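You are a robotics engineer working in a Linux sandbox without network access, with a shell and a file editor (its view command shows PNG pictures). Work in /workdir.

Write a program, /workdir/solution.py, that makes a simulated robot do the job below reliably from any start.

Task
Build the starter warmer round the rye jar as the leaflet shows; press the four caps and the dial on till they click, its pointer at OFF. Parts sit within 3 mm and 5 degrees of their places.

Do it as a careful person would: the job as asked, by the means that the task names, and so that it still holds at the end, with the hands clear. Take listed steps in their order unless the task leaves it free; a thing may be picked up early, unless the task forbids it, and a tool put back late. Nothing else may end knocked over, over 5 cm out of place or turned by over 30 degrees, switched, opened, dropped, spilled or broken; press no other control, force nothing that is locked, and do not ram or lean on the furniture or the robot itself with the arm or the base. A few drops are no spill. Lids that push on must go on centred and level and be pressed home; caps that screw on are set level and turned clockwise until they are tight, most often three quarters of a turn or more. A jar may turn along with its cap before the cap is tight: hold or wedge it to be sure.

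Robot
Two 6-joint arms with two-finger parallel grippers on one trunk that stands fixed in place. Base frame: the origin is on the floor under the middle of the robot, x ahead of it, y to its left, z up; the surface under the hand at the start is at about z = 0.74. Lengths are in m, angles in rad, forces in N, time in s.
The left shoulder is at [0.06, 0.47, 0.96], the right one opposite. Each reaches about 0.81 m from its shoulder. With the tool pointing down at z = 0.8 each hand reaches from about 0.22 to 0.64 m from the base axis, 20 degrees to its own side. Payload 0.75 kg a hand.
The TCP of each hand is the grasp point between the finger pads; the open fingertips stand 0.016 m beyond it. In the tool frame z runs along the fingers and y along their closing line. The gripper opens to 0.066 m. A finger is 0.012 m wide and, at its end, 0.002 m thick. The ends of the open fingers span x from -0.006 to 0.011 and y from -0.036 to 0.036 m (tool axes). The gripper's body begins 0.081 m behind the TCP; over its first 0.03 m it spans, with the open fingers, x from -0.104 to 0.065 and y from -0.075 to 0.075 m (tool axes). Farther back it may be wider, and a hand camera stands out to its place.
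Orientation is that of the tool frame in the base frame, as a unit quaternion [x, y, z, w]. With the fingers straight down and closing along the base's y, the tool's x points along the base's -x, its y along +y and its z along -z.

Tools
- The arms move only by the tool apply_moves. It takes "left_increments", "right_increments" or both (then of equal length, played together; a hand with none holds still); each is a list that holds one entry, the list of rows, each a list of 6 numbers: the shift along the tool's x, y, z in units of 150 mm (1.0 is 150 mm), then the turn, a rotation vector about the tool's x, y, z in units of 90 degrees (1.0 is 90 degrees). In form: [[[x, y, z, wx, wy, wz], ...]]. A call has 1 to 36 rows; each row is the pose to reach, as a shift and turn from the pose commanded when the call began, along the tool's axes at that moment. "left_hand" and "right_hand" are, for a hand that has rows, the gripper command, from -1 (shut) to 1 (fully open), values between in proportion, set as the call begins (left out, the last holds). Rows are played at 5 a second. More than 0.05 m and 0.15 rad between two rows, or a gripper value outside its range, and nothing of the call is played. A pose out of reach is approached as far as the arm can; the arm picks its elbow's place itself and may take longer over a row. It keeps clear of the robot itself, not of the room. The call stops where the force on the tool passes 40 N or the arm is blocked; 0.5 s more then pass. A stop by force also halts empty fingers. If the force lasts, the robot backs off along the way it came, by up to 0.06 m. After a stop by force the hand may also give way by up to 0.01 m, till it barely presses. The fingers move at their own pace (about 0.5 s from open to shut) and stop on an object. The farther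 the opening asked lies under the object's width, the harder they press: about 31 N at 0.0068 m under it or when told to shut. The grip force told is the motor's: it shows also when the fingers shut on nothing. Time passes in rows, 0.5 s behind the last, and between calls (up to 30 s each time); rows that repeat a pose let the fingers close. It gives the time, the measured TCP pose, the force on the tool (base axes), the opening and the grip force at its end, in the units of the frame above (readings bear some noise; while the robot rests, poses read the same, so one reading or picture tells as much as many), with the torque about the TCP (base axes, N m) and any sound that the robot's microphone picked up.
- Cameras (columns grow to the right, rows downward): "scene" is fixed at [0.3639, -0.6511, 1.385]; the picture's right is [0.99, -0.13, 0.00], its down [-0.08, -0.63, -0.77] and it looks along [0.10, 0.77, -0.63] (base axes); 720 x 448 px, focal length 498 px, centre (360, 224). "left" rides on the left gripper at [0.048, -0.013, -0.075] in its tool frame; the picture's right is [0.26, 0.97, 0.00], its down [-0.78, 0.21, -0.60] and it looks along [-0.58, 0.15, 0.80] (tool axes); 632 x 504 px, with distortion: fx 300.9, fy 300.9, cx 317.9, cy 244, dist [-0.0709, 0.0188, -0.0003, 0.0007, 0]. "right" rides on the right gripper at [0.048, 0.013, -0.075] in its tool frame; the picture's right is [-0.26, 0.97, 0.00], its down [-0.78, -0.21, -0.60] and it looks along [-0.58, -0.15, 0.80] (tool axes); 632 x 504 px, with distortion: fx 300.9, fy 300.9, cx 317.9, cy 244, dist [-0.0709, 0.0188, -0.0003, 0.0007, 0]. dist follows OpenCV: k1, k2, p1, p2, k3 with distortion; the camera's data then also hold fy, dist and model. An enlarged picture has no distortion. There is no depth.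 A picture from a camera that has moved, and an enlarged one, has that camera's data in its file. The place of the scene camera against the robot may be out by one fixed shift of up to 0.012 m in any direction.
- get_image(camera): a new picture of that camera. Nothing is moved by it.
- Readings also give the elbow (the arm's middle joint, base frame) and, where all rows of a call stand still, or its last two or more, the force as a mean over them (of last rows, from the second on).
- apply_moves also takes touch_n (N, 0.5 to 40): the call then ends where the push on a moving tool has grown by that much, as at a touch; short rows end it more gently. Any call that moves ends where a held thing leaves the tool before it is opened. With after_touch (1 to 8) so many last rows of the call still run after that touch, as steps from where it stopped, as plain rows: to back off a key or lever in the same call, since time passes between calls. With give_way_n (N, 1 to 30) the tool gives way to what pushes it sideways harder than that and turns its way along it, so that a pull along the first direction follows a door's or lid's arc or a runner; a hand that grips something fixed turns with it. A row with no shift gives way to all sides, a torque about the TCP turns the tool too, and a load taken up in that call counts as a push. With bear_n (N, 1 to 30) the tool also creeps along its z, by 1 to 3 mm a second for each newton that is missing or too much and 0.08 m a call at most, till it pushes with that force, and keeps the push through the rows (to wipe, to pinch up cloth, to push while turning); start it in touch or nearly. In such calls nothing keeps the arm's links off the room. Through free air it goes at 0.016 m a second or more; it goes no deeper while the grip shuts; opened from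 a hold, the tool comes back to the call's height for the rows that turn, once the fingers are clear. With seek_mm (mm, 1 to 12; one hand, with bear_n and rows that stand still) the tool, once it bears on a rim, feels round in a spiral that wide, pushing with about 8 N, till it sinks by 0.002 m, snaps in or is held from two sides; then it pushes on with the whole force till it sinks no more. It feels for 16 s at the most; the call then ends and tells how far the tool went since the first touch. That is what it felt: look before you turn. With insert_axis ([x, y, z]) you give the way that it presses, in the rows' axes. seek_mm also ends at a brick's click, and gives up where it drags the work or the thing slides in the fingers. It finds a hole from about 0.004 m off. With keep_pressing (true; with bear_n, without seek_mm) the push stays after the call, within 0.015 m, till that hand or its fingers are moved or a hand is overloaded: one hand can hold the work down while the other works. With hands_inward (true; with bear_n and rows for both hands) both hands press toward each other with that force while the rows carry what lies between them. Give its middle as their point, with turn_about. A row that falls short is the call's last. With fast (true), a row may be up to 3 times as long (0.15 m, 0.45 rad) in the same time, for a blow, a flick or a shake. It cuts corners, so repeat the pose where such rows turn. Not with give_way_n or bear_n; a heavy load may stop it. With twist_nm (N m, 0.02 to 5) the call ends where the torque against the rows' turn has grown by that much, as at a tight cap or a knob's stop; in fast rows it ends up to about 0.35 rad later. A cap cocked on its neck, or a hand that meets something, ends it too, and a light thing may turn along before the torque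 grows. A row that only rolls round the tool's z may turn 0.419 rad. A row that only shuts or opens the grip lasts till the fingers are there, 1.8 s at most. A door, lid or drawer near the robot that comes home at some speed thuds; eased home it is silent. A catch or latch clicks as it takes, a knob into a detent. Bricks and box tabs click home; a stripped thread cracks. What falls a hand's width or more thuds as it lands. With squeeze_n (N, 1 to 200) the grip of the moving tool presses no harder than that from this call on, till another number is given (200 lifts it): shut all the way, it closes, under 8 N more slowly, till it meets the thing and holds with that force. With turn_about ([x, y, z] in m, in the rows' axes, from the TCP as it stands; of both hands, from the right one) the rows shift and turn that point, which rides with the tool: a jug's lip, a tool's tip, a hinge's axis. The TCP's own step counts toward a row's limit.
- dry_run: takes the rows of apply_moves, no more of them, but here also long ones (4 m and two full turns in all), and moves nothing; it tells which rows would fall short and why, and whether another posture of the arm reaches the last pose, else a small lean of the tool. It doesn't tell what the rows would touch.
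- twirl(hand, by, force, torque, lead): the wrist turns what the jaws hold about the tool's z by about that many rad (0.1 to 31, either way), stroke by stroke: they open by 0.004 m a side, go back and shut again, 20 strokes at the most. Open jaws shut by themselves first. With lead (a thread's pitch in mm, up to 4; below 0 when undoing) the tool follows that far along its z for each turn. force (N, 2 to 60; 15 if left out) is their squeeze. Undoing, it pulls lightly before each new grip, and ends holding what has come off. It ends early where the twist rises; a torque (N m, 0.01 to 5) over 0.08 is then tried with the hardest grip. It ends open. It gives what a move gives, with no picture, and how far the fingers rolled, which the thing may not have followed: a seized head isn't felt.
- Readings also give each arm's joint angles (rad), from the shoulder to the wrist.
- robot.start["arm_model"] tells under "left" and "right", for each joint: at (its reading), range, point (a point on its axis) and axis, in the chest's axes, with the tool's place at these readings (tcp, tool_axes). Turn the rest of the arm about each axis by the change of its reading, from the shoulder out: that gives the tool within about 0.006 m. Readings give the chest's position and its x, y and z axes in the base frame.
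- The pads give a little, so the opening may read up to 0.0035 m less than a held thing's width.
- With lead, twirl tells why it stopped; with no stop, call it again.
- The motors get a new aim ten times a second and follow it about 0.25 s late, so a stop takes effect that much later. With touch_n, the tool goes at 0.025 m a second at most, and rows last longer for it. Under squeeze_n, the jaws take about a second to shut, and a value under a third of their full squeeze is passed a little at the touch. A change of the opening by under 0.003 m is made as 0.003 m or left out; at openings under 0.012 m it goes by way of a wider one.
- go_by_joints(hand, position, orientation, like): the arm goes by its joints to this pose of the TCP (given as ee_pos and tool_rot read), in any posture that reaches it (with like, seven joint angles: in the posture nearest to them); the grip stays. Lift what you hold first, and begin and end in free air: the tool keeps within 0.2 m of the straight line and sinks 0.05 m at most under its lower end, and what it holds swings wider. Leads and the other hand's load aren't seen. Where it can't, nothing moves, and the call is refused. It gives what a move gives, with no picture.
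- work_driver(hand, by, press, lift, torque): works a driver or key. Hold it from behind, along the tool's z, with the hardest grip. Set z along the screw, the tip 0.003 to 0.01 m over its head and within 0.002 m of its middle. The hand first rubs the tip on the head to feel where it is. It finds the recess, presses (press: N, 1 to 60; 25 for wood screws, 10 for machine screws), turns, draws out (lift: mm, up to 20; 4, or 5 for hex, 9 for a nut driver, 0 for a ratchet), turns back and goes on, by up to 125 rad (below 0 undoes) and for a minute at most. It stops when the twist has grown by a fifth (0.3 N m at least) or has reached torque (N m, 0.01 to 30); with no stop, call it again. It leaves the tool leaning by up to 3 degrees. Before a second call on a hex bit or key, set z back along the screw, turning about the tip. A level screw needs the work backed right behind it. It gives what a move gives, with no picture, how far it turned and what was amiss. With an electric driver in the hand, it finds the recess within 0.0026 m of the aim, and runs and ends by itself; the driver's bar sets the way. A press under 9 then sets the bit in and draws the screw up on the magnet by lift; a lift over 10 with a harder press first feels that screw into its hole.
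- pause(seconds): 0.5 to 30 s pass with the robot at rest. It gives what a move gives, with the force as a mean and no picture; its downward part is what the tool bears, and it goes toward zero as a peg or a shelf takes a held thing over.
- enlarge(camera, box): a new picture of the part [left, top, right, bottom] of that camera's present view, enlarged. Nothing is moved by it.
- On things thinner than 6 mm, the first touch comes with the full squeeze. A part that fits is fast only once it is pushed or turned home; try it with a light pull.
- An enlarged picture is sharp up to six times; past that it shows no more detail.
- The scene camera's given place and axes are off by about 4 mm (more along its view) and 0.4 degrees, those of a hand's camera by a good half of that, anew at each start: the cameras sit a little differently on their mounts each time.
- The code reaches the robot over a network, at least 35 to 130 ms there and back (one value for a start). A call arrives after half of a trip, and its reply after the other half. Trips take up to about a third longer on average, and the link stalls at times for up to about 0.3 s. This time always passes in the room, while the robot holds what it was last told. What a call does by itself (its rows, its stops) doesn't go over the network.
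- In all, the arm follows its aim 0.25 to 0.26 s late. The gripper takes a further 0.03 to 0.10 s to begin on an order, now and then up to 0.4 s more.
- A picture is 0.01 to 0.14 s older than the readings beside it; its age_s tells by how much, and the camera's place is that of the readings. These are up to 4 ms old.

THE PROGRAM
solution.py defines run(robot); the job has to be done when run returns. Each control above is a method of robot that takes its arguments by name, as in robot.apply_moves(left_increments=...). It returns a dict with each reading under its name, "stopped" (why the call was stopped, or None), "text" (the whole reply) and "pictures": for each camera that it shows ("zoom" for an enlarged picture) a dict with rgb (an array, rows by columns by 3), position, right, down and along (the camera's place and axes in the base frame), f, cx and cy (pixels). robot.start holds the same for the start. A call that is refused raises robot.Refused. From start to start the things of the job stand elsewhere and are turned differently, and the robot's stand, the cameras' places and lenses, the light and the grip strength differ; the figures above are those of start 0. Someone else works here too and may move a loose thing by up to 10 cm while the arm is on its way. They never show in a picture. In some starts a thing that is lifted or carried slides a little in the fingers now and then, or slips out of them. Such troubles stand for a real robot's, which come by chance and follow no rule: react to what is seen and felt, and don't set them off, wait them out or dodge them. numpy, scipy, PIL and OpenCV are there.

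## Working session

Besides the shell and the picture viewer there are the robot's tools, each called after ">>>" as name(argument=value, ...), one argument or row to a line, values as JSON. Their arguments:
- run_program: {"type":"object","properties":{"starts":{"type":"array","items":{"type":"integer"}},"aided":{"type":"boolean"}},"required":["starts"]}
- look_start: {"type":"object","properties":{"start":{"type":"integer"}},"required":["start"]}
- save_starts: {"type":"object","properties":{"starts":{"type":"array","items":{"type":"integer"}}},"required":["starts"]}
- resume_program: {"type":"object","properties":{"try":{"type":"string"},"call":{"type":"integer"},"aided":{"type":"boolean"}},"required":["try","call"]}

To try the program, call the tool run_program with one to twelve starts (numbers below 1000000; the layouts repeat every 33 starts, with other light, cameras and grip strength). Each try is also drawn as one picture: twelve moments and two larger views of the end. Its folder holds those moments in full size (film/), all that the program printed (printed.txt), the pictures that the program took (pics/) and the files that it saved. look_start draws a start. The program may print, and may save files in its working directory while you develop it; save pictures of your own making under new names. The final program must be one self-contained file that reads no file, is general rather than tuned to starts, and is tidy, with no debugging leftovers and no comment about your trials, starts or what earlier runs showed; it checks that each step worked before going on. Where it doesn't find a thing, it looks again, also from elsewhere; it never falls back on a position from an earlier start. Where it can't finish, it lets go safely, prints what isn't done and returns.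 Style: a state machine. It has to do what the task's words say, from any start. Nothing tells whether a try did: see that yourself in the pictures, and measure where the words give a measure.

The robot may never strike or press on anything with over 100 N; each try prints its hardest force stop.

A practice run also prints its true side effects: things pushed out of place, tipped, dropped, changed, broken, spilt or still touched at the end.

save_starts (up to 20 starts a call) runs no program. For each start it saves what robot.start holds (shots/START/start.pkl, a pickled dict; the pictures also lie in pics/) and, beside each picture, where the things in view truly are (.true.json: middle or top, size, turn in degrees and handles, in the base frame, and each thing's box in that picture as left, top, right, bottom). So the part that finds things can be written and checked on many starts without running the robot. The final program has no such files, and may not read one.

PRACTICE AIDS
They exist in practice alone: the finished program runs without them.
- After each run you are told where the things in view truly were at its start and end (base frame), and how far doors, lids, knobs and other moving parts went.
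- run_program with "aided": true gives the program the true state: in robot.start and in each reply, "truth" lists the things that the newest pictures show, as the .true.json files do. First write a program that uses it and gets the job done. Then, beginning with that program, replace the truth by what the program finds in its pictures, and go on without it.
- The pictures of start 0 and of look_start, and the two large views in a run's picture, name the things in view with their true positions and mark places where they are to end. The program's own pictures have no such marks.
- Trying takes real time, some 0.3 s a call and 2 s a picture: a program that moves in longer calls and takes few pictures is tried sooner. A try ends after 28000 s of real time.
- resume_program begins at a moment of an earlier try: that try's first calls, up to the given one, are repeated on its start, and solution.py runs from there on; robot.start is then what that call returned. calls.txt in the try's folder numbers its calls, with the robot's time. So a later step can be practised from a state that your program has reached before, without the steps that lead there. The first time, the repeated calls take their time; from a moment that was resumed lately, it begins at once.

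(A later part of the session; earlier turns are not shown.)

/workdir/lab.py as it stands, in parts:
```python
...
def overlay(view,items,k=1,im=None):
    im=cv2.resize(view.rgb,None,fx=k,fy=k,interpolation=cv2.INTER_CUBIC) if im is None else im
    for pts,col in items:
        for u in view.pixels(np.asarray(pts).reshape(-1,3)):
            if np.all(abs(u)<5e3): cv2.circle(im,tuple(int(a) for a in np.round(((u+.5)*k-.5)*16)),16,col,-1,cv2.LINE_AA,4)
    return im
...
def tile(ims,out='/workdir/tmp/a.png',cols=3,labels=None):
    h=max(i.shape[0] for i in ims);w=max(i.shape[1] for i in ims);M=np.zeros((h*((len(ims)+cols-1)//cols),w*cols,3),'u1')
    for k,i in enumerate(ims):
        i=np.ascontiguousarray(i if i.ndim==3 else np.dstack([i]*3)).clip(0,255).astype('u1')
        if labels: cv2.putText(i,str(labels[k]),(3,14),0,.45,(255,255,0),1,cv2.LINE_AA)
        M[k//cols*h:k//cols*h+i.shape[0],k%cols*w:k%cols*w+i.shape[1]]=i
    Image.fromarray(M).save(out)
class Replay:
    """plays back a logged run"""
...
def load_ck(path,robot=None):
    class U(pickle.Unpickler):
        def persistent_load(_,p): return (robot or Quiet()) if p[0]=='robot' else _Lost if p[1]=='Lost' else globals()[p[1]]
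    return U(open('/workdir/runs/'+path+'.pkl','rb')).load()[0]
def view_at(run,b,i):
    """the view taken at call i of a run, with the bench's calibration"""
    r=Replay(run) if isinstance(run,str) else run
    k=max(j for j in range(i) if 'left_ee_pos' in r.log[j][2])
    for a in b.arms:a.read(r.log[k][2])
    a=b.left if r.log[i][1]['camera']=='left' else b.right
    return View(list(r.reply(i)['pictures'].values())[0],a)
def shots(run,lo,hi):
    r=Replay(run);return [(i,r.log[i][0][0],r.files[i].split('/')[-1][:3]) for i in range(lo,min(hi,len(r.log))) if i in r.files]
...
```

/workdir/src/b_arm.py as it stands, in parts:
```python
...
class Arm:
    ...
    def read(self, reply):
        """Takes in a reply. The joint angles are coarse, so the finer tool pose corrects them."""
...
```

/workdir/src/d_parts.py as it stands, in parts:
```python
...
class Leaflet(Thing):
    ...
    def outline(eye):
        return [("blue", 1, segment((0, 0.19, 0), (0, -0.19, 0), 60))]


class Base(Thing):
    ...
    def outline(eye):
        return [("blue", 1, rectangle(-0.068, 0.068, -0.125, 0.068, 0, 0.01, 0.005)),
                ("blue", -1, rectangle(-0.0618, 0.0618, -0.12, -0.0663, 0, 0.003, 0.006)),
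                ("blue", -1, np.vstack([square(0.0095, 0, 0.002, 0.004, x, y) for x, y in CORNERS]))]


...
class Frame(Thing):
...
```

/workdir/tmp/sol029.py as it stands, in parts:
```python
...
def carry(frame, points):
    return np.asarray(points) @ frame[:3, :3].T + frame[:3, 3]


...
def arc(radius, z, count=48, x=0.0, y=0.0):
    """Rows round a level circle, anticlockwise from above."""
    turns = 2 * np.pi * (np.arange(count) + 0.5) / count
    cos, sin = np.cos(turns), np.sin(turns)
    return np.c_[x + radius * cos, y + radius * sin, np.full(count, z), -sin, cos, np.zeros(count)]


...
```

```bash
cd /workdir && awk '/^@/{p=($1=="@1000"||substr($1,2)+0>=960)} p' runs/032_start41/trace.txt | cut -c1-420 | head -90
```

```text
@974 1075s choose
pick cap right tilt 20 cost 3.0 [ 0.328 -0.132] -> [0.409 0.059] -72
   sight cap [-0.9  0.6 -2.5 -0.5  0.   5. ] 1.0 60
   glide 0.4,-1.5,11/2 -0.5,-1.1,9/2 -0.5,-1.1,7/1 -0.3,-0.7,6/2 -0.4,-0.5,5/2 -1.0,-0.2,5/2 -1.5,-0.8,2/1 0.8,1.3,1/2 -0.6,-0.3,-2/1
   sight cap [-0.1 -0.2 -2.3 -0.2  0.1 16.5] 1.0 62
   grip [ 0.4  0.5  2.   9.   8.1 -1.6] 16.8
   hold [-0.1 -0.4  0.9  0.7  3.4 -1. ] 0.96 22
   base [ 0.   1.7 -0.3  0.6 -0.3 -3.1] 0.92 55 1
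   glide -1.4,-0.4,9/1 -0.8,0.2,8/1 -0.7,0.0,6/1 -0.6,0.0,6/-0 0.3,1.1,6/2 -0.5,-0.2,0/1
   hold [-0.1 -0.   0.1  0.4  2.7 -0.5] 0.91 21
   base [ 0.2  0.2 -0.4  1.   0.1  1.2] 0.84 49 1
   glide -0.1,-0.4,12/1 -0.2,-0.6,10/0 -0.1,-0.7,10/-0 -0.1,-0.7,10/-0 0.3,-0.4,11/0 0.3,-0.1,10/1 0.4,-0.1,10/1 0.5,0.0,10/0 0.8,-0.0,8/1 0.9,1.7,7/7 0.6,1.5,7/7 -0.0,1.0,7/6 -0.2,1.0,7/4 -0.0,0.8,7/7 0.1,0.6,7/5 0.6,1.2,7/11
   down 4.8 [ 5.6  6.  11. ]
   glide -0.4,0.6,12/2 -0.1,0.8,9/2 -0.2,0.1,6/2 -0.2,0.0,4/2 -0.9,-1.2,-2/2
   hold [-0.1 -0.   0.1  0.3  2.5 -0.4] 0.96 22
   base [ 0.  -0.2 -0.3  0.8  0.   0.9] 0.82 47 1
   glide -0.1,-0.5,16/2 -0.1,-0.9,13/2 -0.0,-1.0,13/1 -0.0,-1.1,12/-1 0.3,-0.3,11/2 0.3,0.0,9/2 0.0,-0.0,7/2 0.1,0.5,7/1 -0.0,0.7,6/1 -0.5,0.1,3/2 -0.6,0.5,0/4
   down -1.7 [4.3 5.3 4.3]
   bear 10 [1.3 1.2 8.9] [-1.5 -3.4 -0.5]
   bear 15 [ 9.8 13.6 17.3] [-1.3 -4.1 -0.7]
   base [-0.4 -0.9 -0.3  0.4  0.  -1.9] 0.73 35 1
   check [-2.4 -2.9 -1.6  0.6  0.   0. ] 0.94 58
Setback: the cap does not sit right.
@1043 1144s recover
@1043 1144s choose
reseat cap left tilt 5 cost 0.1 [0.41  0.061] -> [0.41  0.058] -2
   sight cap [ 0.2 -2.2  0.9  0.1 -0.2 -2.2] 1.0 60
   glide -1.7,-0.1,11/1 -1.4,0.3,11/1 -0.8,0.6,8/1 -0.7,0.7,8/2 -0.8,0.9,7/1 -0.7,0.8,7/-1 0.8,-0.5,7/2 0.9,-0.6,6/3 1.4,0.1,6/1 0.9,-0.2,5/2 -0.6,0.6,3/1 -0.5,0.3,2/1 0.1,-0.4,2/2 0.2,-0.4,1/2 0.0,-0.3,-0/1
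   sight cap [-0.2  0.1  1.   0.1 -0.   7. ] 0.98 59
   grip [-0.4 -0.4  0.5  0.9 -8.9  3.5] 17.2
   [1066 1169.0s] heard: snap
   bear 10 [ 6.2 -8.2 17.7] [-1.1  1.6 -1.4]
@1069 1173s choose
pick cap right tilt -5 cost 0.3 [ 0.267 -0.151] -> [0.326 0.003] 138
   sight cap [-0.5  0.2 -1.7  0.8 -0.5  1.2] 0.98 59
   glide 2.1,1.7,13/2 -0.1,0.4,10/2 -1.1,-1.0,7/1 -0.1,0.2,7/2 0.3,0.7,7/3 0.3,0.6,6/2 -0.3,-0.0,5/1 -0.7,-1.1,3/1 -1.0,-1.5,2/1 0.2,-0.2,-1/2
   sight cap [ 0.2 -0.1 -1.9  0.2 -0.4 -0.4] 0.82 49
   grip [ 0.1 -0.1  0.6  1.7  4.7 -1.3] 16.8
   hold [-0.3 -0.4  0.5  1.  -1.4 -0.3] 1.0 18
   base [-0.6 -1.2 -1.2 -0.  -0.2  4.4] 0.79 73 1
   glide 0.9,0.9,4/0 0.4,0.5,3/2 -0.8,0.0,-1/2
   hold [-0.  -0.   0.1  0.3  0.1  0.1] 1.0 18
   base [-1.4 -0.4 -2.9 -0.4  0.7 -2. ] 0.67 62 1
   glide -1.7,-1.1,16/-0 -0.8,1.2,15/2 -1.2,0.2,13/1 -1.3,-0.1,13/2 -0.8,-0.3,13/0 -0.4,-0.7,12/1 -0.1,-0.8,11/-0 0.4,0.9,11/2 0.8,1.0,11/1 1.0,1.5,10/9
   down 8.3 [2.6 5.  9.1]
   glide -0.1,0.2,1/2 -0.2,0.4,1/1 -0.0,1.0,-0/1
   hold [-0.   0.   0.1  0.1 -0.1  0.1] 1.0 18
   base [ 1.3 -0.  -0.8 -0.5  0.   2.2] 0.79 73 1
   glide 0.2,0.2,12/2 0.2,0.1,12/0 0.1,0.1,12/1 -0.5,-0.9,9/0 -0.5,-0.9,9/-0 -0.5,-0.8,9/-0 0.1,1.1,9/1 0.5,1.8,9/2 -0.6,-0.2,6/1 -0.1,0.5,5/2 -0.3,-0.1,2/1 0.1,0.5,2/2 0.2,0.7,1/6 0.9,1.5,1/9
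   down -1.0 [1.5 3.1 9.4]
   [1125 1228.7s] heard: snap
   bear 10 [-2.6 -4.5 12.1] [-1.7 -1.5 -0.9]
@1128 1232s choose
pick cap left tilt -0 cost 3.6 [ 0.286 -0.074] -> [0.355 0.143] 78
   sight cap [-0.8 -0.1 -2.3 -0.8 -0.2 -5.2] 0.95 57
   glide 0.4,0.5,9/2 -0.3,0.6,9/2 -0.2,-0.0,8/2 -0.6,0.8,6/2 -0.5,1.1,3/1 -0.6,0.9,0/2
   sight cap [-0.   0.5 -2.3 -0.6 -0.5 -1.1] 0.95 57
   grip [ 0.  -0.7 -0.3  4.   6.7  2.1] 16.8
   hold [-0.1  0.1 -0.1 -0.3  0.1  0.2] 1.0 12
   base [ 0.5 -0.8 -1.5  0.6  0.4 -3.7] 0.74 53 1
   glide 0.7,-0.8,15/3 0.5,-1.0,13/1 0.6,-0.7,12/2 0.6,-0.6,10/2 -0.1,0.1,7/2 -0.3,0.1,7/3 0.1,-0.1,4/2 -0.1,0.2,2/2 0.4,-0.4,-0/3
   hold [ 0.  -0.  -0.  -0.   0.1 -0. ] 1.0 12
   base [ 1.1  0.2 -3.4  0.2  0.1 -0.2] 0.9 46 1
   glide 0.8,1.0,18/2 0.9,0.6,17/2 -0.1,0.7,14/3 -0.6,0.8,14/2 -1.0,0.7,12/1 0.3,-0.6,12/1 -0.7,-0.0,11/1 -0.8,0.2,11/2 -0.8,0.4,10/1 1.2,-0.8,10/2 0.9,-0.7,9/4 0.7,-0.6,9/4 0.7,-0.4,7/2 0.1,0.2,5/2 0.3,0.3,4/6 0.9,-0.5,4/11
   down 2.1 [ 1.7 -1.3 10.9]
   bear 10 [ 2.4 -2.3 14.6] [-0.1  0.  -0.3]
   [1173 1283.5s] heard: snap
   bear 15 [ 1.2  0.3 17.3] [-0.7  0.8 -1.3]
@1176 1287s choose
pick cap right tilt -15 cost 1.7 [ 0.34  -0.063] -> [0.269 0.089] -102
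   sight cap [-0.5  0.5 -0.5 -1.1 -0.4  2.9] 0.97 58
   glide 1.8,-0.8,11/2 1.3,0.5,10/2 0.7,0.7,9/1 0.5,0.8,9/2 0.4,0.8,9/1 -1.2,0.5,10/2 -0.6,0.0,9/1 -0.5,0.0,8/2 0.7,0.8,8/1 -0.8,-1.0,6/1 -0.2,-0.5,6/3 -0.2,-0.9,5/2 -0.1,-0.9,3/1 2.2,1.1,3/1 1.1,1.2,1/2 0.9,0.9,-2/2
   sight cap [ 0.  -0.  -1.  -0.6 -0.2  2.7] 0.92 55
   grip [-0.5  1.2  1.6 -0.7  2.  -5.9] 16.400000000000002
   hold [ 0.5 -0.2  0.5  0.4  0.5 -0.1] 1.0 16
   base [-1.4 -0.2 -0.6 -0.   0.1  0.2] 0.8 49 1
   glide 0.2,1.0,8/2 -0.2,0.3,4/2 -0.4,0.3,2/2 -0.6,-0.5,-1/1
   hold [-0.1  0.   0.1 -0.1  0.3 -0.2] 1.0 16
   base [ 0.1  0.1 -0.4  0.1  0.2 -0.3] 0.82 47 1
   glide -0.7,-1.4,14/0 -0.6,-1.4,12/-1 0.2,-0.6,12/0 0.3,-0.6,12/-0 0.2,0.7,11/2 0.3,0.9,10/4 1.0,1.7,10/9
   down 7.7 [2.1 7.8 9. ]
   glide 0.4,0.1,4/-0 -0.3,-0.0,4/-0 -0.1,-0.0,3/1 -0.2,0.5,2/1 -0.2,0.8,2/1 -0.8,-1.5,-5/2
   hold [ 0.  -0.  -0.  -0.1  0.6 -0.3] 1.0 16
   base [-0.1  0.3 -0.4  0.1  0.2  3.4] 0.82 47 1
   glide -1.0,-0.8,13/1 -0.8,-0.8,13/1 -0.8,-0.8,13/0 -0.7,-0.8,13/-0 -0.0,0.7,12/0 0.1,0.7,12/0 -0.0,0.5,10/2 0.9,0.8,10/4 0.6,0.7,10/5 0.5,0.4,10/5 0.4,0.5,10/6 0.4,0.9,10/6 0.9,1.1,10/11
   down 7.7 [ 1.5  6.7 11. ]
   glide -0.8,0.9,6/1 -0.2,1.3,5/2 -0.5,-0.1,-0/1
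   hold [-0.  -0.   0.  -0.1  0.6 -0.3] 1.0 16
   base [ 0.2 -0.3 -0.6  0.1  0.3  1.7] 0.81 47 1
   glide 0.4,1.4,16/1 0.9,1.3,16/1 0.7,0.8,15/0 -0.1,-1.3,12/0 -0.2,-1.4,12/-1 -0.2,-1.3,12/-2 0.4,0.2,10/-1 0.0,0.0,11/-1 0.0,0.0,11/-0 0.0,0.4,11/1 0.3,0.7,11/1 0.3,2.0,10/5 -0.0,-0.9,10/2 0.2,-0.4,10/5 1.3,2.9,10/10
```

```bash
cd /workdir && awk '/^@/{p=(substr($1,2)+0>=1176)} p' runs/032_start41/trace.txt | cut -c1-300 | sed -n '22,75p'; ls runs/032_start41 | tr '\n' ' '
```

```text
   glide 0.4,1.4,16/1 0.9,1.3,16/1 0.7,0.8,15/0 -0.1,-1.3,12/0 -0.2,-1.4,12/-1 -0.2,-1.3,12/-2 0.4,0.2,10/-1 0.0,0.0,11/-1 0.0,0.0,11/-0 0.0,0.4,11/1 0.3,0.7,11/1 0.3,2.0,10/5 -0.0,-0.9,10/2 0.2,-0.4,10/5 1.3,2.9,10/10
   down 7.9 [ 1.3  6.6 10. ]
   glide -0.5,-0.1,5/1 -0.2,1.0,5/2 -0.6,-0.0,1/0 -0.3,0.4,1/1 -0.3,0.5,1/1 -0.3,0.2,-2/2
   hold [-0.  -0.   0.   0.   0.6 -0.2] 1.0 16
   base [ 0.3 -0.1 -2.2  0.4 -0.2 -0.7] 0.9 52 1
   glide -1.5,-0.7,17/1 0.3,0.1,17/1 0.2,0.1,16/2 0.1,0.1,14/1 0.1,-0.1,12/1 0.5,0.3,11/6 1.0,0.8,11/7 0.8,-0.3,11/8
   down 9.4 [0.9 0.  8.3]
   glide 0.0,0.9,7/2 -0.1,0.8,6/1 -0.2,0.9,4/2 -1.9,-0.2,-1/-0
   hold [-0.   0.  -0.  -0.1  0.8 -0.3] 1.0 16
   base [-0.4 -0.3 -0.9  0.1  0.3 -0.6] 0.82 47 1
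   glide -0.6,-2.3,14/0 -0.2,-0.7,14/1 -0.0,0.4,13/2 -0.1,0.2,11/1 0.1,0.7,11/1 -0.2,-0.1,10/4 -0.2,-0.1,10/2 -0.1,-0.1,10/2 -0.1,0.2,10/4 0.1,0.6,10/4 0.3,1.5,10/4 0.7,1.7,10/8
   down 8.2 [-0.5  2.5  7.8]
Setback: the cap does not go into its place.
@1305 1401s recover
   glide -0.6,1.0,4/2 -1.1,-1.7,3/-1 0.2,0.8,3/2 0.3,-1.0,3/-1 0.2,-1.3,3/-0 0.3,-0.3,4/-1 0.6,1.3,5/2 0.3,1.1,-1/1
   hold [ 0.   0.   1.   0.2 -1.9 -0.1] 1.0 17
@1340 1438s choose
pick cap right tilt -15 cost 1.7 [ 0.339 -0.062] -> [0.27 0.09] -103
   glide -0.3,0.0,12/2 1.7,2.1,11/1 0.4,1.8,9/2 -1.5,0.1,7/1 -1.0,0.1,5/2 -1.2,-0.8,3/1 0.2,-0.7,1/2 1.0,0.2,1/2 1.4,0.7,1/2 0.9,0.8,1/1 0.8,0.6,1/1 -0.1,0.1,0/1 -1.0,-1.0,8/1 -0.5,-0.5,8/1 -0.9,-0.8,4/2 0.4,0.1,4/2 0.9,0.5,4/2 0.6,0.8,4/1 0.5,1.1,4/2 0.3,1.0,4/0 0.1,0.9,3/1 -1.9,-1.3,1/2 -0.1,0.3,1
   sight cap [-0.1  0.1 -0.6 -1.1 -0.5  3.5] 0.93 56
   glide 2.9,-0.1,12/1 1.0,-0.1,11/1 0.2,-0.0,10/2 -0.2,-0.2,9/2 -0.9,-1.0,7/1 -1.0,-0.9,6/1 -0.6,-0.6,5/1 0.3,-0.0,4/1 1.5,1.5,3/2 -0.2,1.2,1/1 -0.6,-0.0,-1/2
   sight cap [ 0.2 -0.3 -1.  -0.4 -0.1  2.1] 0.9 54
   grip [  0.5  -0.4   0.9   0.7   3.9 -10.4] 16.400000000000002
   hold [ 0.6 -0.2  1.   0.7 -1.2  0.3] 1.0 17
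   base [-0.2  0.3 -0.3  0.   0.2 -2.3] 0.84 56 1
   glide -0.5,-0.3,0/2
   hold [-0.   0.   0.1  0.1  0.2 -0. ] 1.0 17
   base [-0.1 -0.1 -0.4  0.2  0.2  0.1] 0.81 48 1
   glide -0.4,0.4,16/2 -0.3,0.8,16/1 -0.7,0.0,14/2 -0.8,-0.2,14/1 -0.5,-0.4,13/0 -0.1,-0.2,13/2 0.0,-0.0,13/1 0.1,-0.1,13/2 0.1,0.3,12/2 0.3,0.5,11/1 0.2,0.6,10/6 0.3,1.2,10/6 0.6,0.6,9/6 0.8,-0.0,9/7 0.5,0.1,9/7 0.5,0.6,9/8
   down 7.4 [1.5 2.9 7.7]
   glide -0.6,1.0,4/2 -0.5,1.5,4/2 -1.0,0.1,1/1 -1.1,-0.3,2/2 -0.8,0.0,1/3 -0.6,-0.1,1/1 -0.2,0.4,1/1 0.9,0.3,0/1
   hold [-0.  -0.   0.  -0.   0.3 -0.1] 1.0 17
   base [ 0.   0.1 -0.2  0.1  0.  -0.7] 0.81 47 1
   glide 0.4,-0.4,14/2 0.5,-0.0,13/2 0.4,-0.2,13/1 0.1,-0.4,11/2 0.1,-0.0,11/2 0.2,0.0,10/1 -0.0,0.5,10/2 0.0,1.0,9/5 0.6,1.9,9/11
   down 7.1 [ 1.7  6.8 11.1]
   glide -0.3,1.2,5/2 -0.4,0.6,3/1 -0.9,-1.6,2/-2 -0.6,-1.5,2/-0 0.1,1.2,1/2 -0.4,-1.2,0/-1
   hold [-0.   0.   0.  -0.1  0.4 -0.1] 1.0 17
   base [ 0.7  0.3 -0.7  0.   0.3  2.8] 0.81 47 1
   glide 0.3,1.0,16/2 0.8,0.9,16/1 0.7,0.9,15/1 0.2,-0.9,12/2 0.2,-0.9,11/1 0.1,-0.8,11/0 -0.0,-0.7,11/0 0.1,0.3,11/1 0.0,0.3,11/1 0.0,1.2,11/2 0.3,1.5,10/6 0.0,-0.3,10/3 -0.1,-0.2,10/4 -0.1,-0.0,10/2 -0.0,0.3,10/3 0.0,0.8,10/4 0.5,2.0,10/9
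   down 7.7 [1.3 4.2 9.4]
   glide -0.7,1.1,4/-0 -0.4,-0.0,1/2 0.3,0.2,0/1
   hold [-0.  -0.   0.   0.1  0.3 -0. ] 1.0 17
   base [-0.3  0.2 -0.4  0.1  0.1  3.3] 0.79 46 1
   glide -0.8,0.2,18/2 -0.5,1.1,17/2 -0.3,0.0,14/2 -0.0,0.4,14/2 -0.1,0.3,13/1 -0.1,-0.1,11/2 -0.2,-0.2,10/1 0.0,0.3,10/2 0.2,0.4,10/1 0.6,1.2,9/5 1.0,1.2,9/9
   down 7.4 [1.6 6.7 8.6]
   glide -0.2,0.9,2/2 -0.7,0.2,0/0
   hold [-0.   0.   0.  -0.1  0.3 -0.1] 1.0 17
   base [ 0.  -0.6 -0.4  0.2  0.1  1.5] 0.8 47 1
   glide -0.8,-2.3,14/2 -0.8,-2.3,14/-1 -0.4,-1.2,14/-1 -0.4,-1.0,14/-0 -0.1,0.6,15/1 -0.0,1.5,13/1 -0.2,0.8,12/1 -0.5,-0.3,9/2 -0.5,-0.8,10/-2 -0.3,-0.4,12/-1 -0.2,-0.4,12/0 -0.2,-0.2,12/0 -0.2,0.4,12/1 0.3,1.1,12/1 0.5,2.6,10/6 1.0,1.9,10/8
   down 7.7 [0.8 5.6 8.3]
Setback: the cap does not go into its place.
@1469 1547s recover
   glide -0.7,0.5,6/1 -0.3,0.7,4/2 -0.6,-0.9,0/-2
   hold [-0.1 -0.   0.2 -0.2 -0.9 -0.3] 0.94 16
calls.txt ck_103.pkl ck_1043.pkl ck_1069.pkl ck_1128.pkl ck_1176.pkl ck_1305.pkl ck_1340.pkl ck_145.pkl ck_1469.pkl ck_1498.pkl ck_163.pkl ck_1634.pkl ck_1663.pkl ck_169.pkl ck_1795.pkl ck_1819.pkl ck_1937.pkl ck_200.pkl ck_226.pkl ck_287.pkl ck_336.pkl ck_370.pkl ck_418.pkl ck_460.pkl ck_509.pkl ck_563.pkl ck_61.pkl ck_610.pkl ck_653.pkl ck_721.pkl ck_787.pkl ck_856.pkl ck_927.pkl ck_974.pkl film film.png log.pkl pics printed.txt solution.py trace.txt 
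```

```bash
cd /workdir && cat > tmp/v1.py <<'E'
exec(open('/workdir/lab.py').read())
run='032_start41'
job,_=load_ck(run+'/ck_1176');b=job.bench
print(shots(run,1176,1300))
r=Replay(run)
ims=[];lab=[]
for i,k,f in shots(run,1176,1260):
    if k!='g':continue
    v=view_at(r,b,i)
    fr=[p for p in b.base.riders if isinstance(p,Frame)][0]
    items=[(carry(fr.frame,np.vstack([x[2][:,:3] for x in Frame.outline(None)])),(255,0,0))]
    for p in b.base.riders:
        if isinstance(p,Post): items.append((carry(p.frame,arc(.00175,.134,12)[:,:3]),(0,255,0)))
    im=overlay(v,items,2)
    ims.append(im[300:1008,250:1050]);lab.append(i)
tile(ims[:4],cols=2,labels=lab)
E
python3 tmp/v1.py
```

```text
[(1179, 'e', '123'), (1198, 'e', '125'), (1203, 'g', '126'), (1209, 'g', '126'), (1225, 'g', '128'), (1244, 'g', '130'), (1268, 'g', '132'), (1283, 'g', '134')]
```

View /workdir/tmp/a.png

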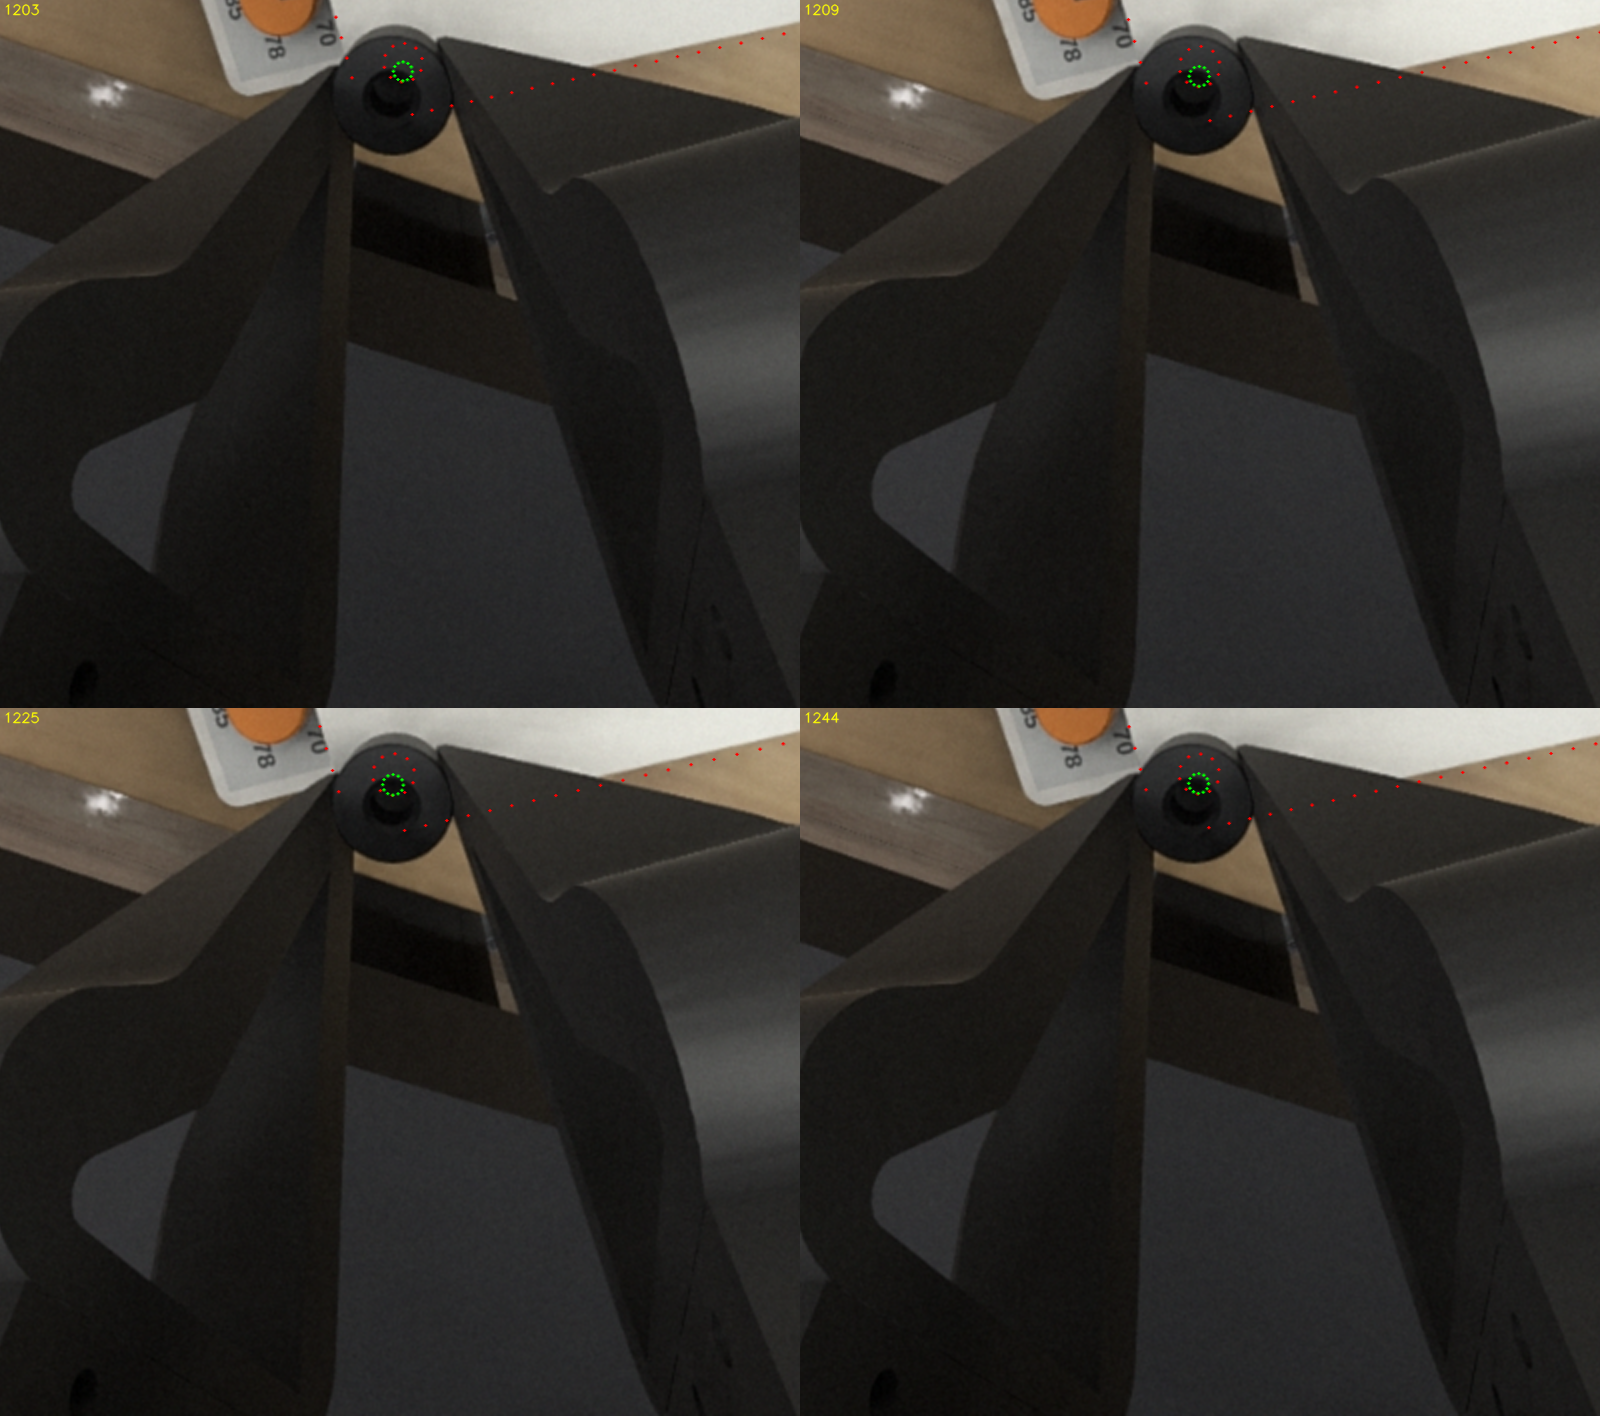

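```bash
cd /workdir && grep -n -E "^@|^pick|^drag|Setback|heard" runs/032_start41/trace.txt | head -30; cat > tmp/v1.py <<'E'
exec(open('/workdir/lab.py').read())
run='032_start41'
r=Replay(run)
S=shots(run,100,200)+shots(run,974,1000)+shots(run,1069,1090)+shots(run,1176,1200)
print(S)
ims=[cv2.resize(np.array(Image.open(r.files[i]).convert('RGB')),(400,320)) for i,k,f in S]
ims=[(255*(i/255)**.6).astype('u1') for i in ims]
tile(ims[:20],cols=4,labels=[s[0] for s in S])
E
python3 tmp/v1.py
```

```text
1:@61 118s arrange
2:pick lid right tilt -0 cost 0.3 [ 0.418 -0.079] -> [ 0.476 -0.14 ] -15
8:@103 171s arrange
9:pick heat plate left tilt -5 cost 2.5 [0.273 0.219] -> [0.292 0.256] -30
16:@145 215s arrange
17:pick cap right tilt -10 cost 1.4 [0.261 0.071] -> [ 0.328 -0.132] 90
24:Setback: the right arm was stopped: stopped in row 25 (right hand): the held thing left the tool; the commanded pose is now the measured one.
25:@163 245s recover
26:@169 252s arrange
27:drag base left tilt 5 [0.451 0.089] -> [0.361 0.069] -37
38:@200 286s arrange
39:drag base left tilt 5 [0.374 0.076] -> [0.338 0.073] -24
48:@226 310s arrange
49:pick cap right tilt -0 cost 0.6 [ 0.274 -0.009] -> [ 0.328 -0.132] 30
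55:@287 404s arrange
56:@287 404s choose
57:pick dial left tilt -15 cost 1.6 [0.326 0.31 ] -> [0.26  0.134] 147
71:   [331 452.3s] heard: snap
75:@336 456s choose
76:pick heat plate left tilt -5 cost 0.2 [0.293 0.256] -> [0.34  0.075] 2
90:@370 489s choose
91:pick jar right tilt 30 cost 2.6 [ 0.577 -0.025] -> [ 0.264 -0.02 ] 75
97:@418 539s choose
98:pick jar left tilt -0 cost 0.1 [ 0.264 -0.019] -> [0.339 0.075] -57
112:@460 582s choose
113:pick post left tilt -0 cost 0.0 [0.533 0.339] -> [0.409 0.059] -56
129:@509 629s choose
130:pick post left tilt -0 cost 0.0 [0.483 0.341] -> [0.324 0.005] -56
146:@563 681s choose
147:pick post left tilt -0 cost 0.0 [0.431 0.342] -> [0.354 0.144] -56
[(106, 'e', '129'), (120, 'e', '144'), (124, 'g', '148'), (148, 'e', '175'), (160, 'e', '187'), (165, 'g', '193'), (167, 'g', '195'), (169, 'g', '197'), (172, 'e', '201'), (185, 'e', '214'), (188, 'g', '217'), (190, 'g', '220'), (192, 'g', '222'), (194, 'g', '224'), (196, 'g', '226'), (198, 'g', '228'), (974, 'e', '102'), (977, 'e', '103'), (989, 'e', '104'), (993, 'g', '104'), (1072, 'e', '112'), (1085, 'e', '114'), (1089, 'g', '114'), (1179, 'e', '123'), (1198, 'e', '125')]
```

View /workdir/tmp/a.png

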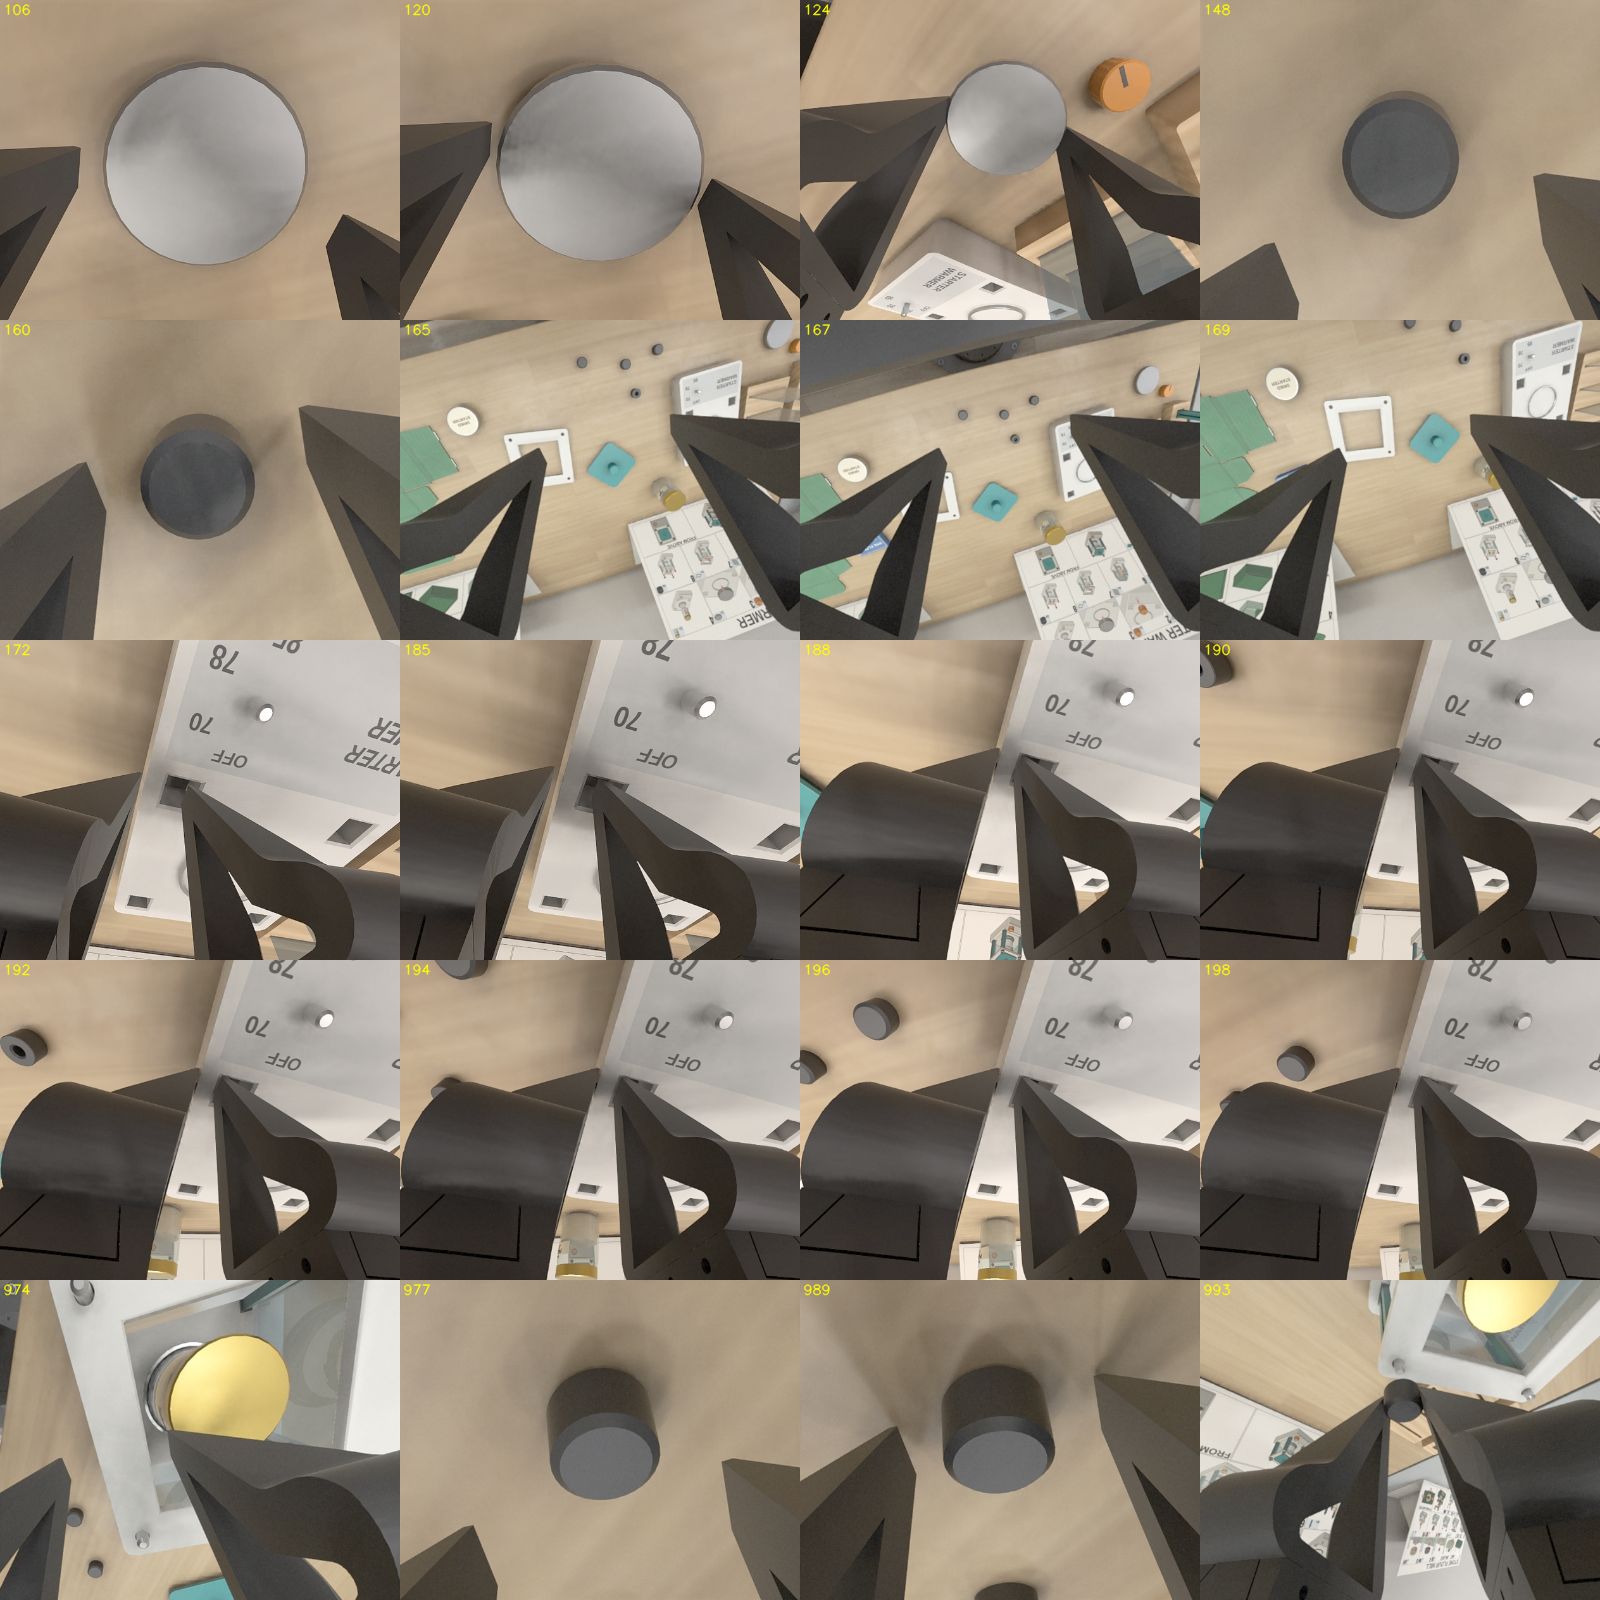

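```bash
cd /workdir && grep -n -E "Setback" runs/032_start44/trace.txt | head; awk '/^pick top frame/{p=1} p' runs/032_start44/trace.txt | cut -c1-330 | head -48
```

```text
12:Setback: the heat plate is not where it was.
292:Setback: the top frame does not sit right.
297:Setback: the top frame is not where it was.
299:Setback: the top frame is nowhere to be seen.
301:Setback: the top frame is nowhere to be seen.
303:Setback: the top frame is nowhere to be seen.
305:Setback: the top frame is nowhere to be seen.
pick top frame right tilt -0 cost 0.7 [ 0.461 -0.091] -> [ 0.5   -0.136] 15
   sight top frame [  0.1  -0.1  -0.2  -1.3  -1.6 -12.5] 0.89 98
   glide 1.3,-0.8,13/2 1.5,-0.6,10/2 0.4,-1.0,8/2 0.1,-0.6,8/2 -0.0,-0.1,8/2 -0.3,0.0,7/1 -0.5,-0.2,5/2 0.3,0.5,5/2 0.3,0.6,4/2 0.4,0.8,2/2 1.1,1.1,0/2
   sight top frame [-0.  -0.  -0.8 -0.8 -2.7  1.2] 0.92 79
   grip [-1.3  0.7 -0.9 -0.2  3.4  1.2] 21.1
   hold [ 0.3  0.3  0.1 -2.5 -0.3 -0.5] 0.93 38
@105 173s arrange
pick heat plate left tilt -5 cost 0.8 [0.331 0.132] -> [0.332 0.292] -45
   glide 1.9,0.5,12/1 -1.8,-1.8,7/0 0.6,-0.1,6/1 0.7,1.1,5/1 1.1,1.3,4/1 -2.0,-0.5,-2/0 0.2,0.9,7/1 0.7,1.0,6/2 0.8,0.7,6/-0 0.9,-0.2,6/1 -1.4,-1.5,3/1 -2.0,-1.0,3/1 0.4,0.3,2/1 0.1,-0.3,2/1 -0.2,-0.3,2/0 -0.1,-0.2,2/3 -0.0,-0.2,1/3 0.0,-0.1,1/4 0.1,0.1,1/6 1.4,1.6,1/7 1.5,1.6,1/8
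   sight heat plate [ 0.8 -0.4  0.1 -0.1 -0.2 -0. ] 0.0 0
Setback: the heat plate is not where it was.
@108 182s recover
@116 192s arrange
pick dial right tilt -0 cost 0.6 [ 0.306 -0.016] -> [ 0.312 -0.168] 0
   sight dial [-0.6 -0.4  1.   1.9 -1.  -0.4] 0.98 92
   glide -0.2,-0.4,10/1 -0.0,0.3,7/2 0.7,1.6,8/2 0.2,0.9,5/2 -0.3,-0.1,5/1 -0.2,-0.0,4/1 -0.2,-0.0,4/2 -0.2,0.0,2/2 0.6,1.3,1/2 0.6,1.9,0/2
   sight dial [-0.3  0.3  0.1  1.9 -0.1  2.5] 0.99 93
   grip [-1.4  0.7 -0.9 -0.4 -1.7  1.4] 25.4
   hold [-0.4  0.1 -0.2  0.4 -0.2 -3.6] 1.0 52
@151 228s arrange
drag base left tilt -10 [0.519 0.082] -> [0.365 0.076] 76
   glide -2.7,-1.2,7/2 -1.6,-1.6,4/2 -2.2,-2.2,1/2 -0.5,-0.8,0/2 -0.1,0.1,6/2 -0.3,0.1,5/1 -0.8,-0.8,3/2 -0.9,-0.9,3/1 -1.2,-1.5,2/2 -0.4,0.4,2/2 -0.3,0.6,2/7 0.0,0.6,2/11
   sight base [ 0.8 -0.5 -1.5 -0.5  0.8  0.7] 0.87 54
   glide -3.1,1.7,7/-0 -2.6,1.0,5/-0 -2.3,0.6,3/-0 -2.2,0.6,3/0 -0.5,0.3,3/2 0.4,-0.2,4/1 1.1,-0.8,3/2 1.1,-0.6,1/2 1.2,-0.7,1/2 1.3,-1.0,0/2
   sight base [ 0.2 -0.3 -1.6  0.2  0.8  0.1] 0.94 48
   grip [  1.6   0.7  -0.3 -16.9  22.1  -4.1] 9.700000000000001
   drag [-5.   3.   0.   0.   0.   8.3] 0.91 [10.6 -5.8 -4. ] 9.700000000000001
   drag [-10.4   8.2   0.    0.    0.   11.1] 0.98 [13.3 -3.6 -3.1] 9.700000000000001
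   drag [-12.4   9.8   0.    0.    0.   15.8] 0.93 [13.2 -0.7 -2.7] 9.700000000000001
   drag [-12.1  13.1   0.    0.    0.    5.7] 0.93 [11.5  1.7 -2.4] 9.700000000000001
   drag [-9.1 12.9  0.   0.   0.  15.8] 0.95 [10.5  0.6 -2.6] 9.700000000000001
   drag [-6.5 13.1  0.   0.   0.   8.8] 0.95 [ 8.6  0.5 -2.4] 9.700000000000001
   drag [-5.6 12.   0.   0.   0.  14.3] 0.98 [ 7.6 -0.5 -3.7] 9.700000000000001
   drag [-4.5 11.5  0.   0.   0.   3.5] 0.95 [ 7.3 -0.7 -5.8] 9.700000000000001
   drag [-3.3 10.2  0.   0.   0.   5.3] 0.98 [ 5.5  1.2 -4.7] 9.700000000000001
   drag [-2.6  8.   0.   0.   0.  -2.7] 0.93 [ 4.9  0.1 -5.7] 9.700000000000001
   drag [-2.5  5.9  0.   0.   0.  -4.8] 0.95 [ 6.9 -4.3 -2.7] 9.700000000000001
   drag [ -0.3   3.6   0.    0.    0.  -20. ] 0.93 [ 6.8 -3.3 -3.9] 9.700000000000001
   drag [  0.    2.5   0.    0.    0.  -10.2] 0.95 [ 4.6 -4.4 -4.6] 9.700000000000001
@196 276s arrange
drag base left tilt -5 [0.366 0.079] -> [0.34  0.052] 23
   sight base [ 0.3  0.5 -0.3  0.2  0.3  5.8] 0.92 49
   glide 1.4,-0.5,12/1 0.5,0.1,10/1 0.4,-0.1,9/2 -0.4,0.7,8/2 -0.9,1.2,6/2 -1.5,1.3,4/2 -0.4,-0.2,4/3 -0.1,-0.6,3/2 -0.5,-0.4,1/1 -0.1,-0.5,-0/1
   sight base [-0.1  0.  -0.7 -0.3 -0.2 -0.9] 1.0 29
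   grip [-0.1 -0.5 -0.1 -2.2 -1.2  0.5] 9.700000000000001
   drag [  0.9   2.    0.    0.    0.  -19.4] 1.0 [ 4.4 -1.4  0.4] 9.700000000000001
   drag [ -0.2   3.9   0.    0.    0.  -16.8] 1.0 [ 3.6 -1.4  0. ] 9.700000000000001
   drag [-2.2  2.3  0.   0.   0.  -5.5] 1.0 [-0.8  1.8 -1.7] 9.700000000000001
```

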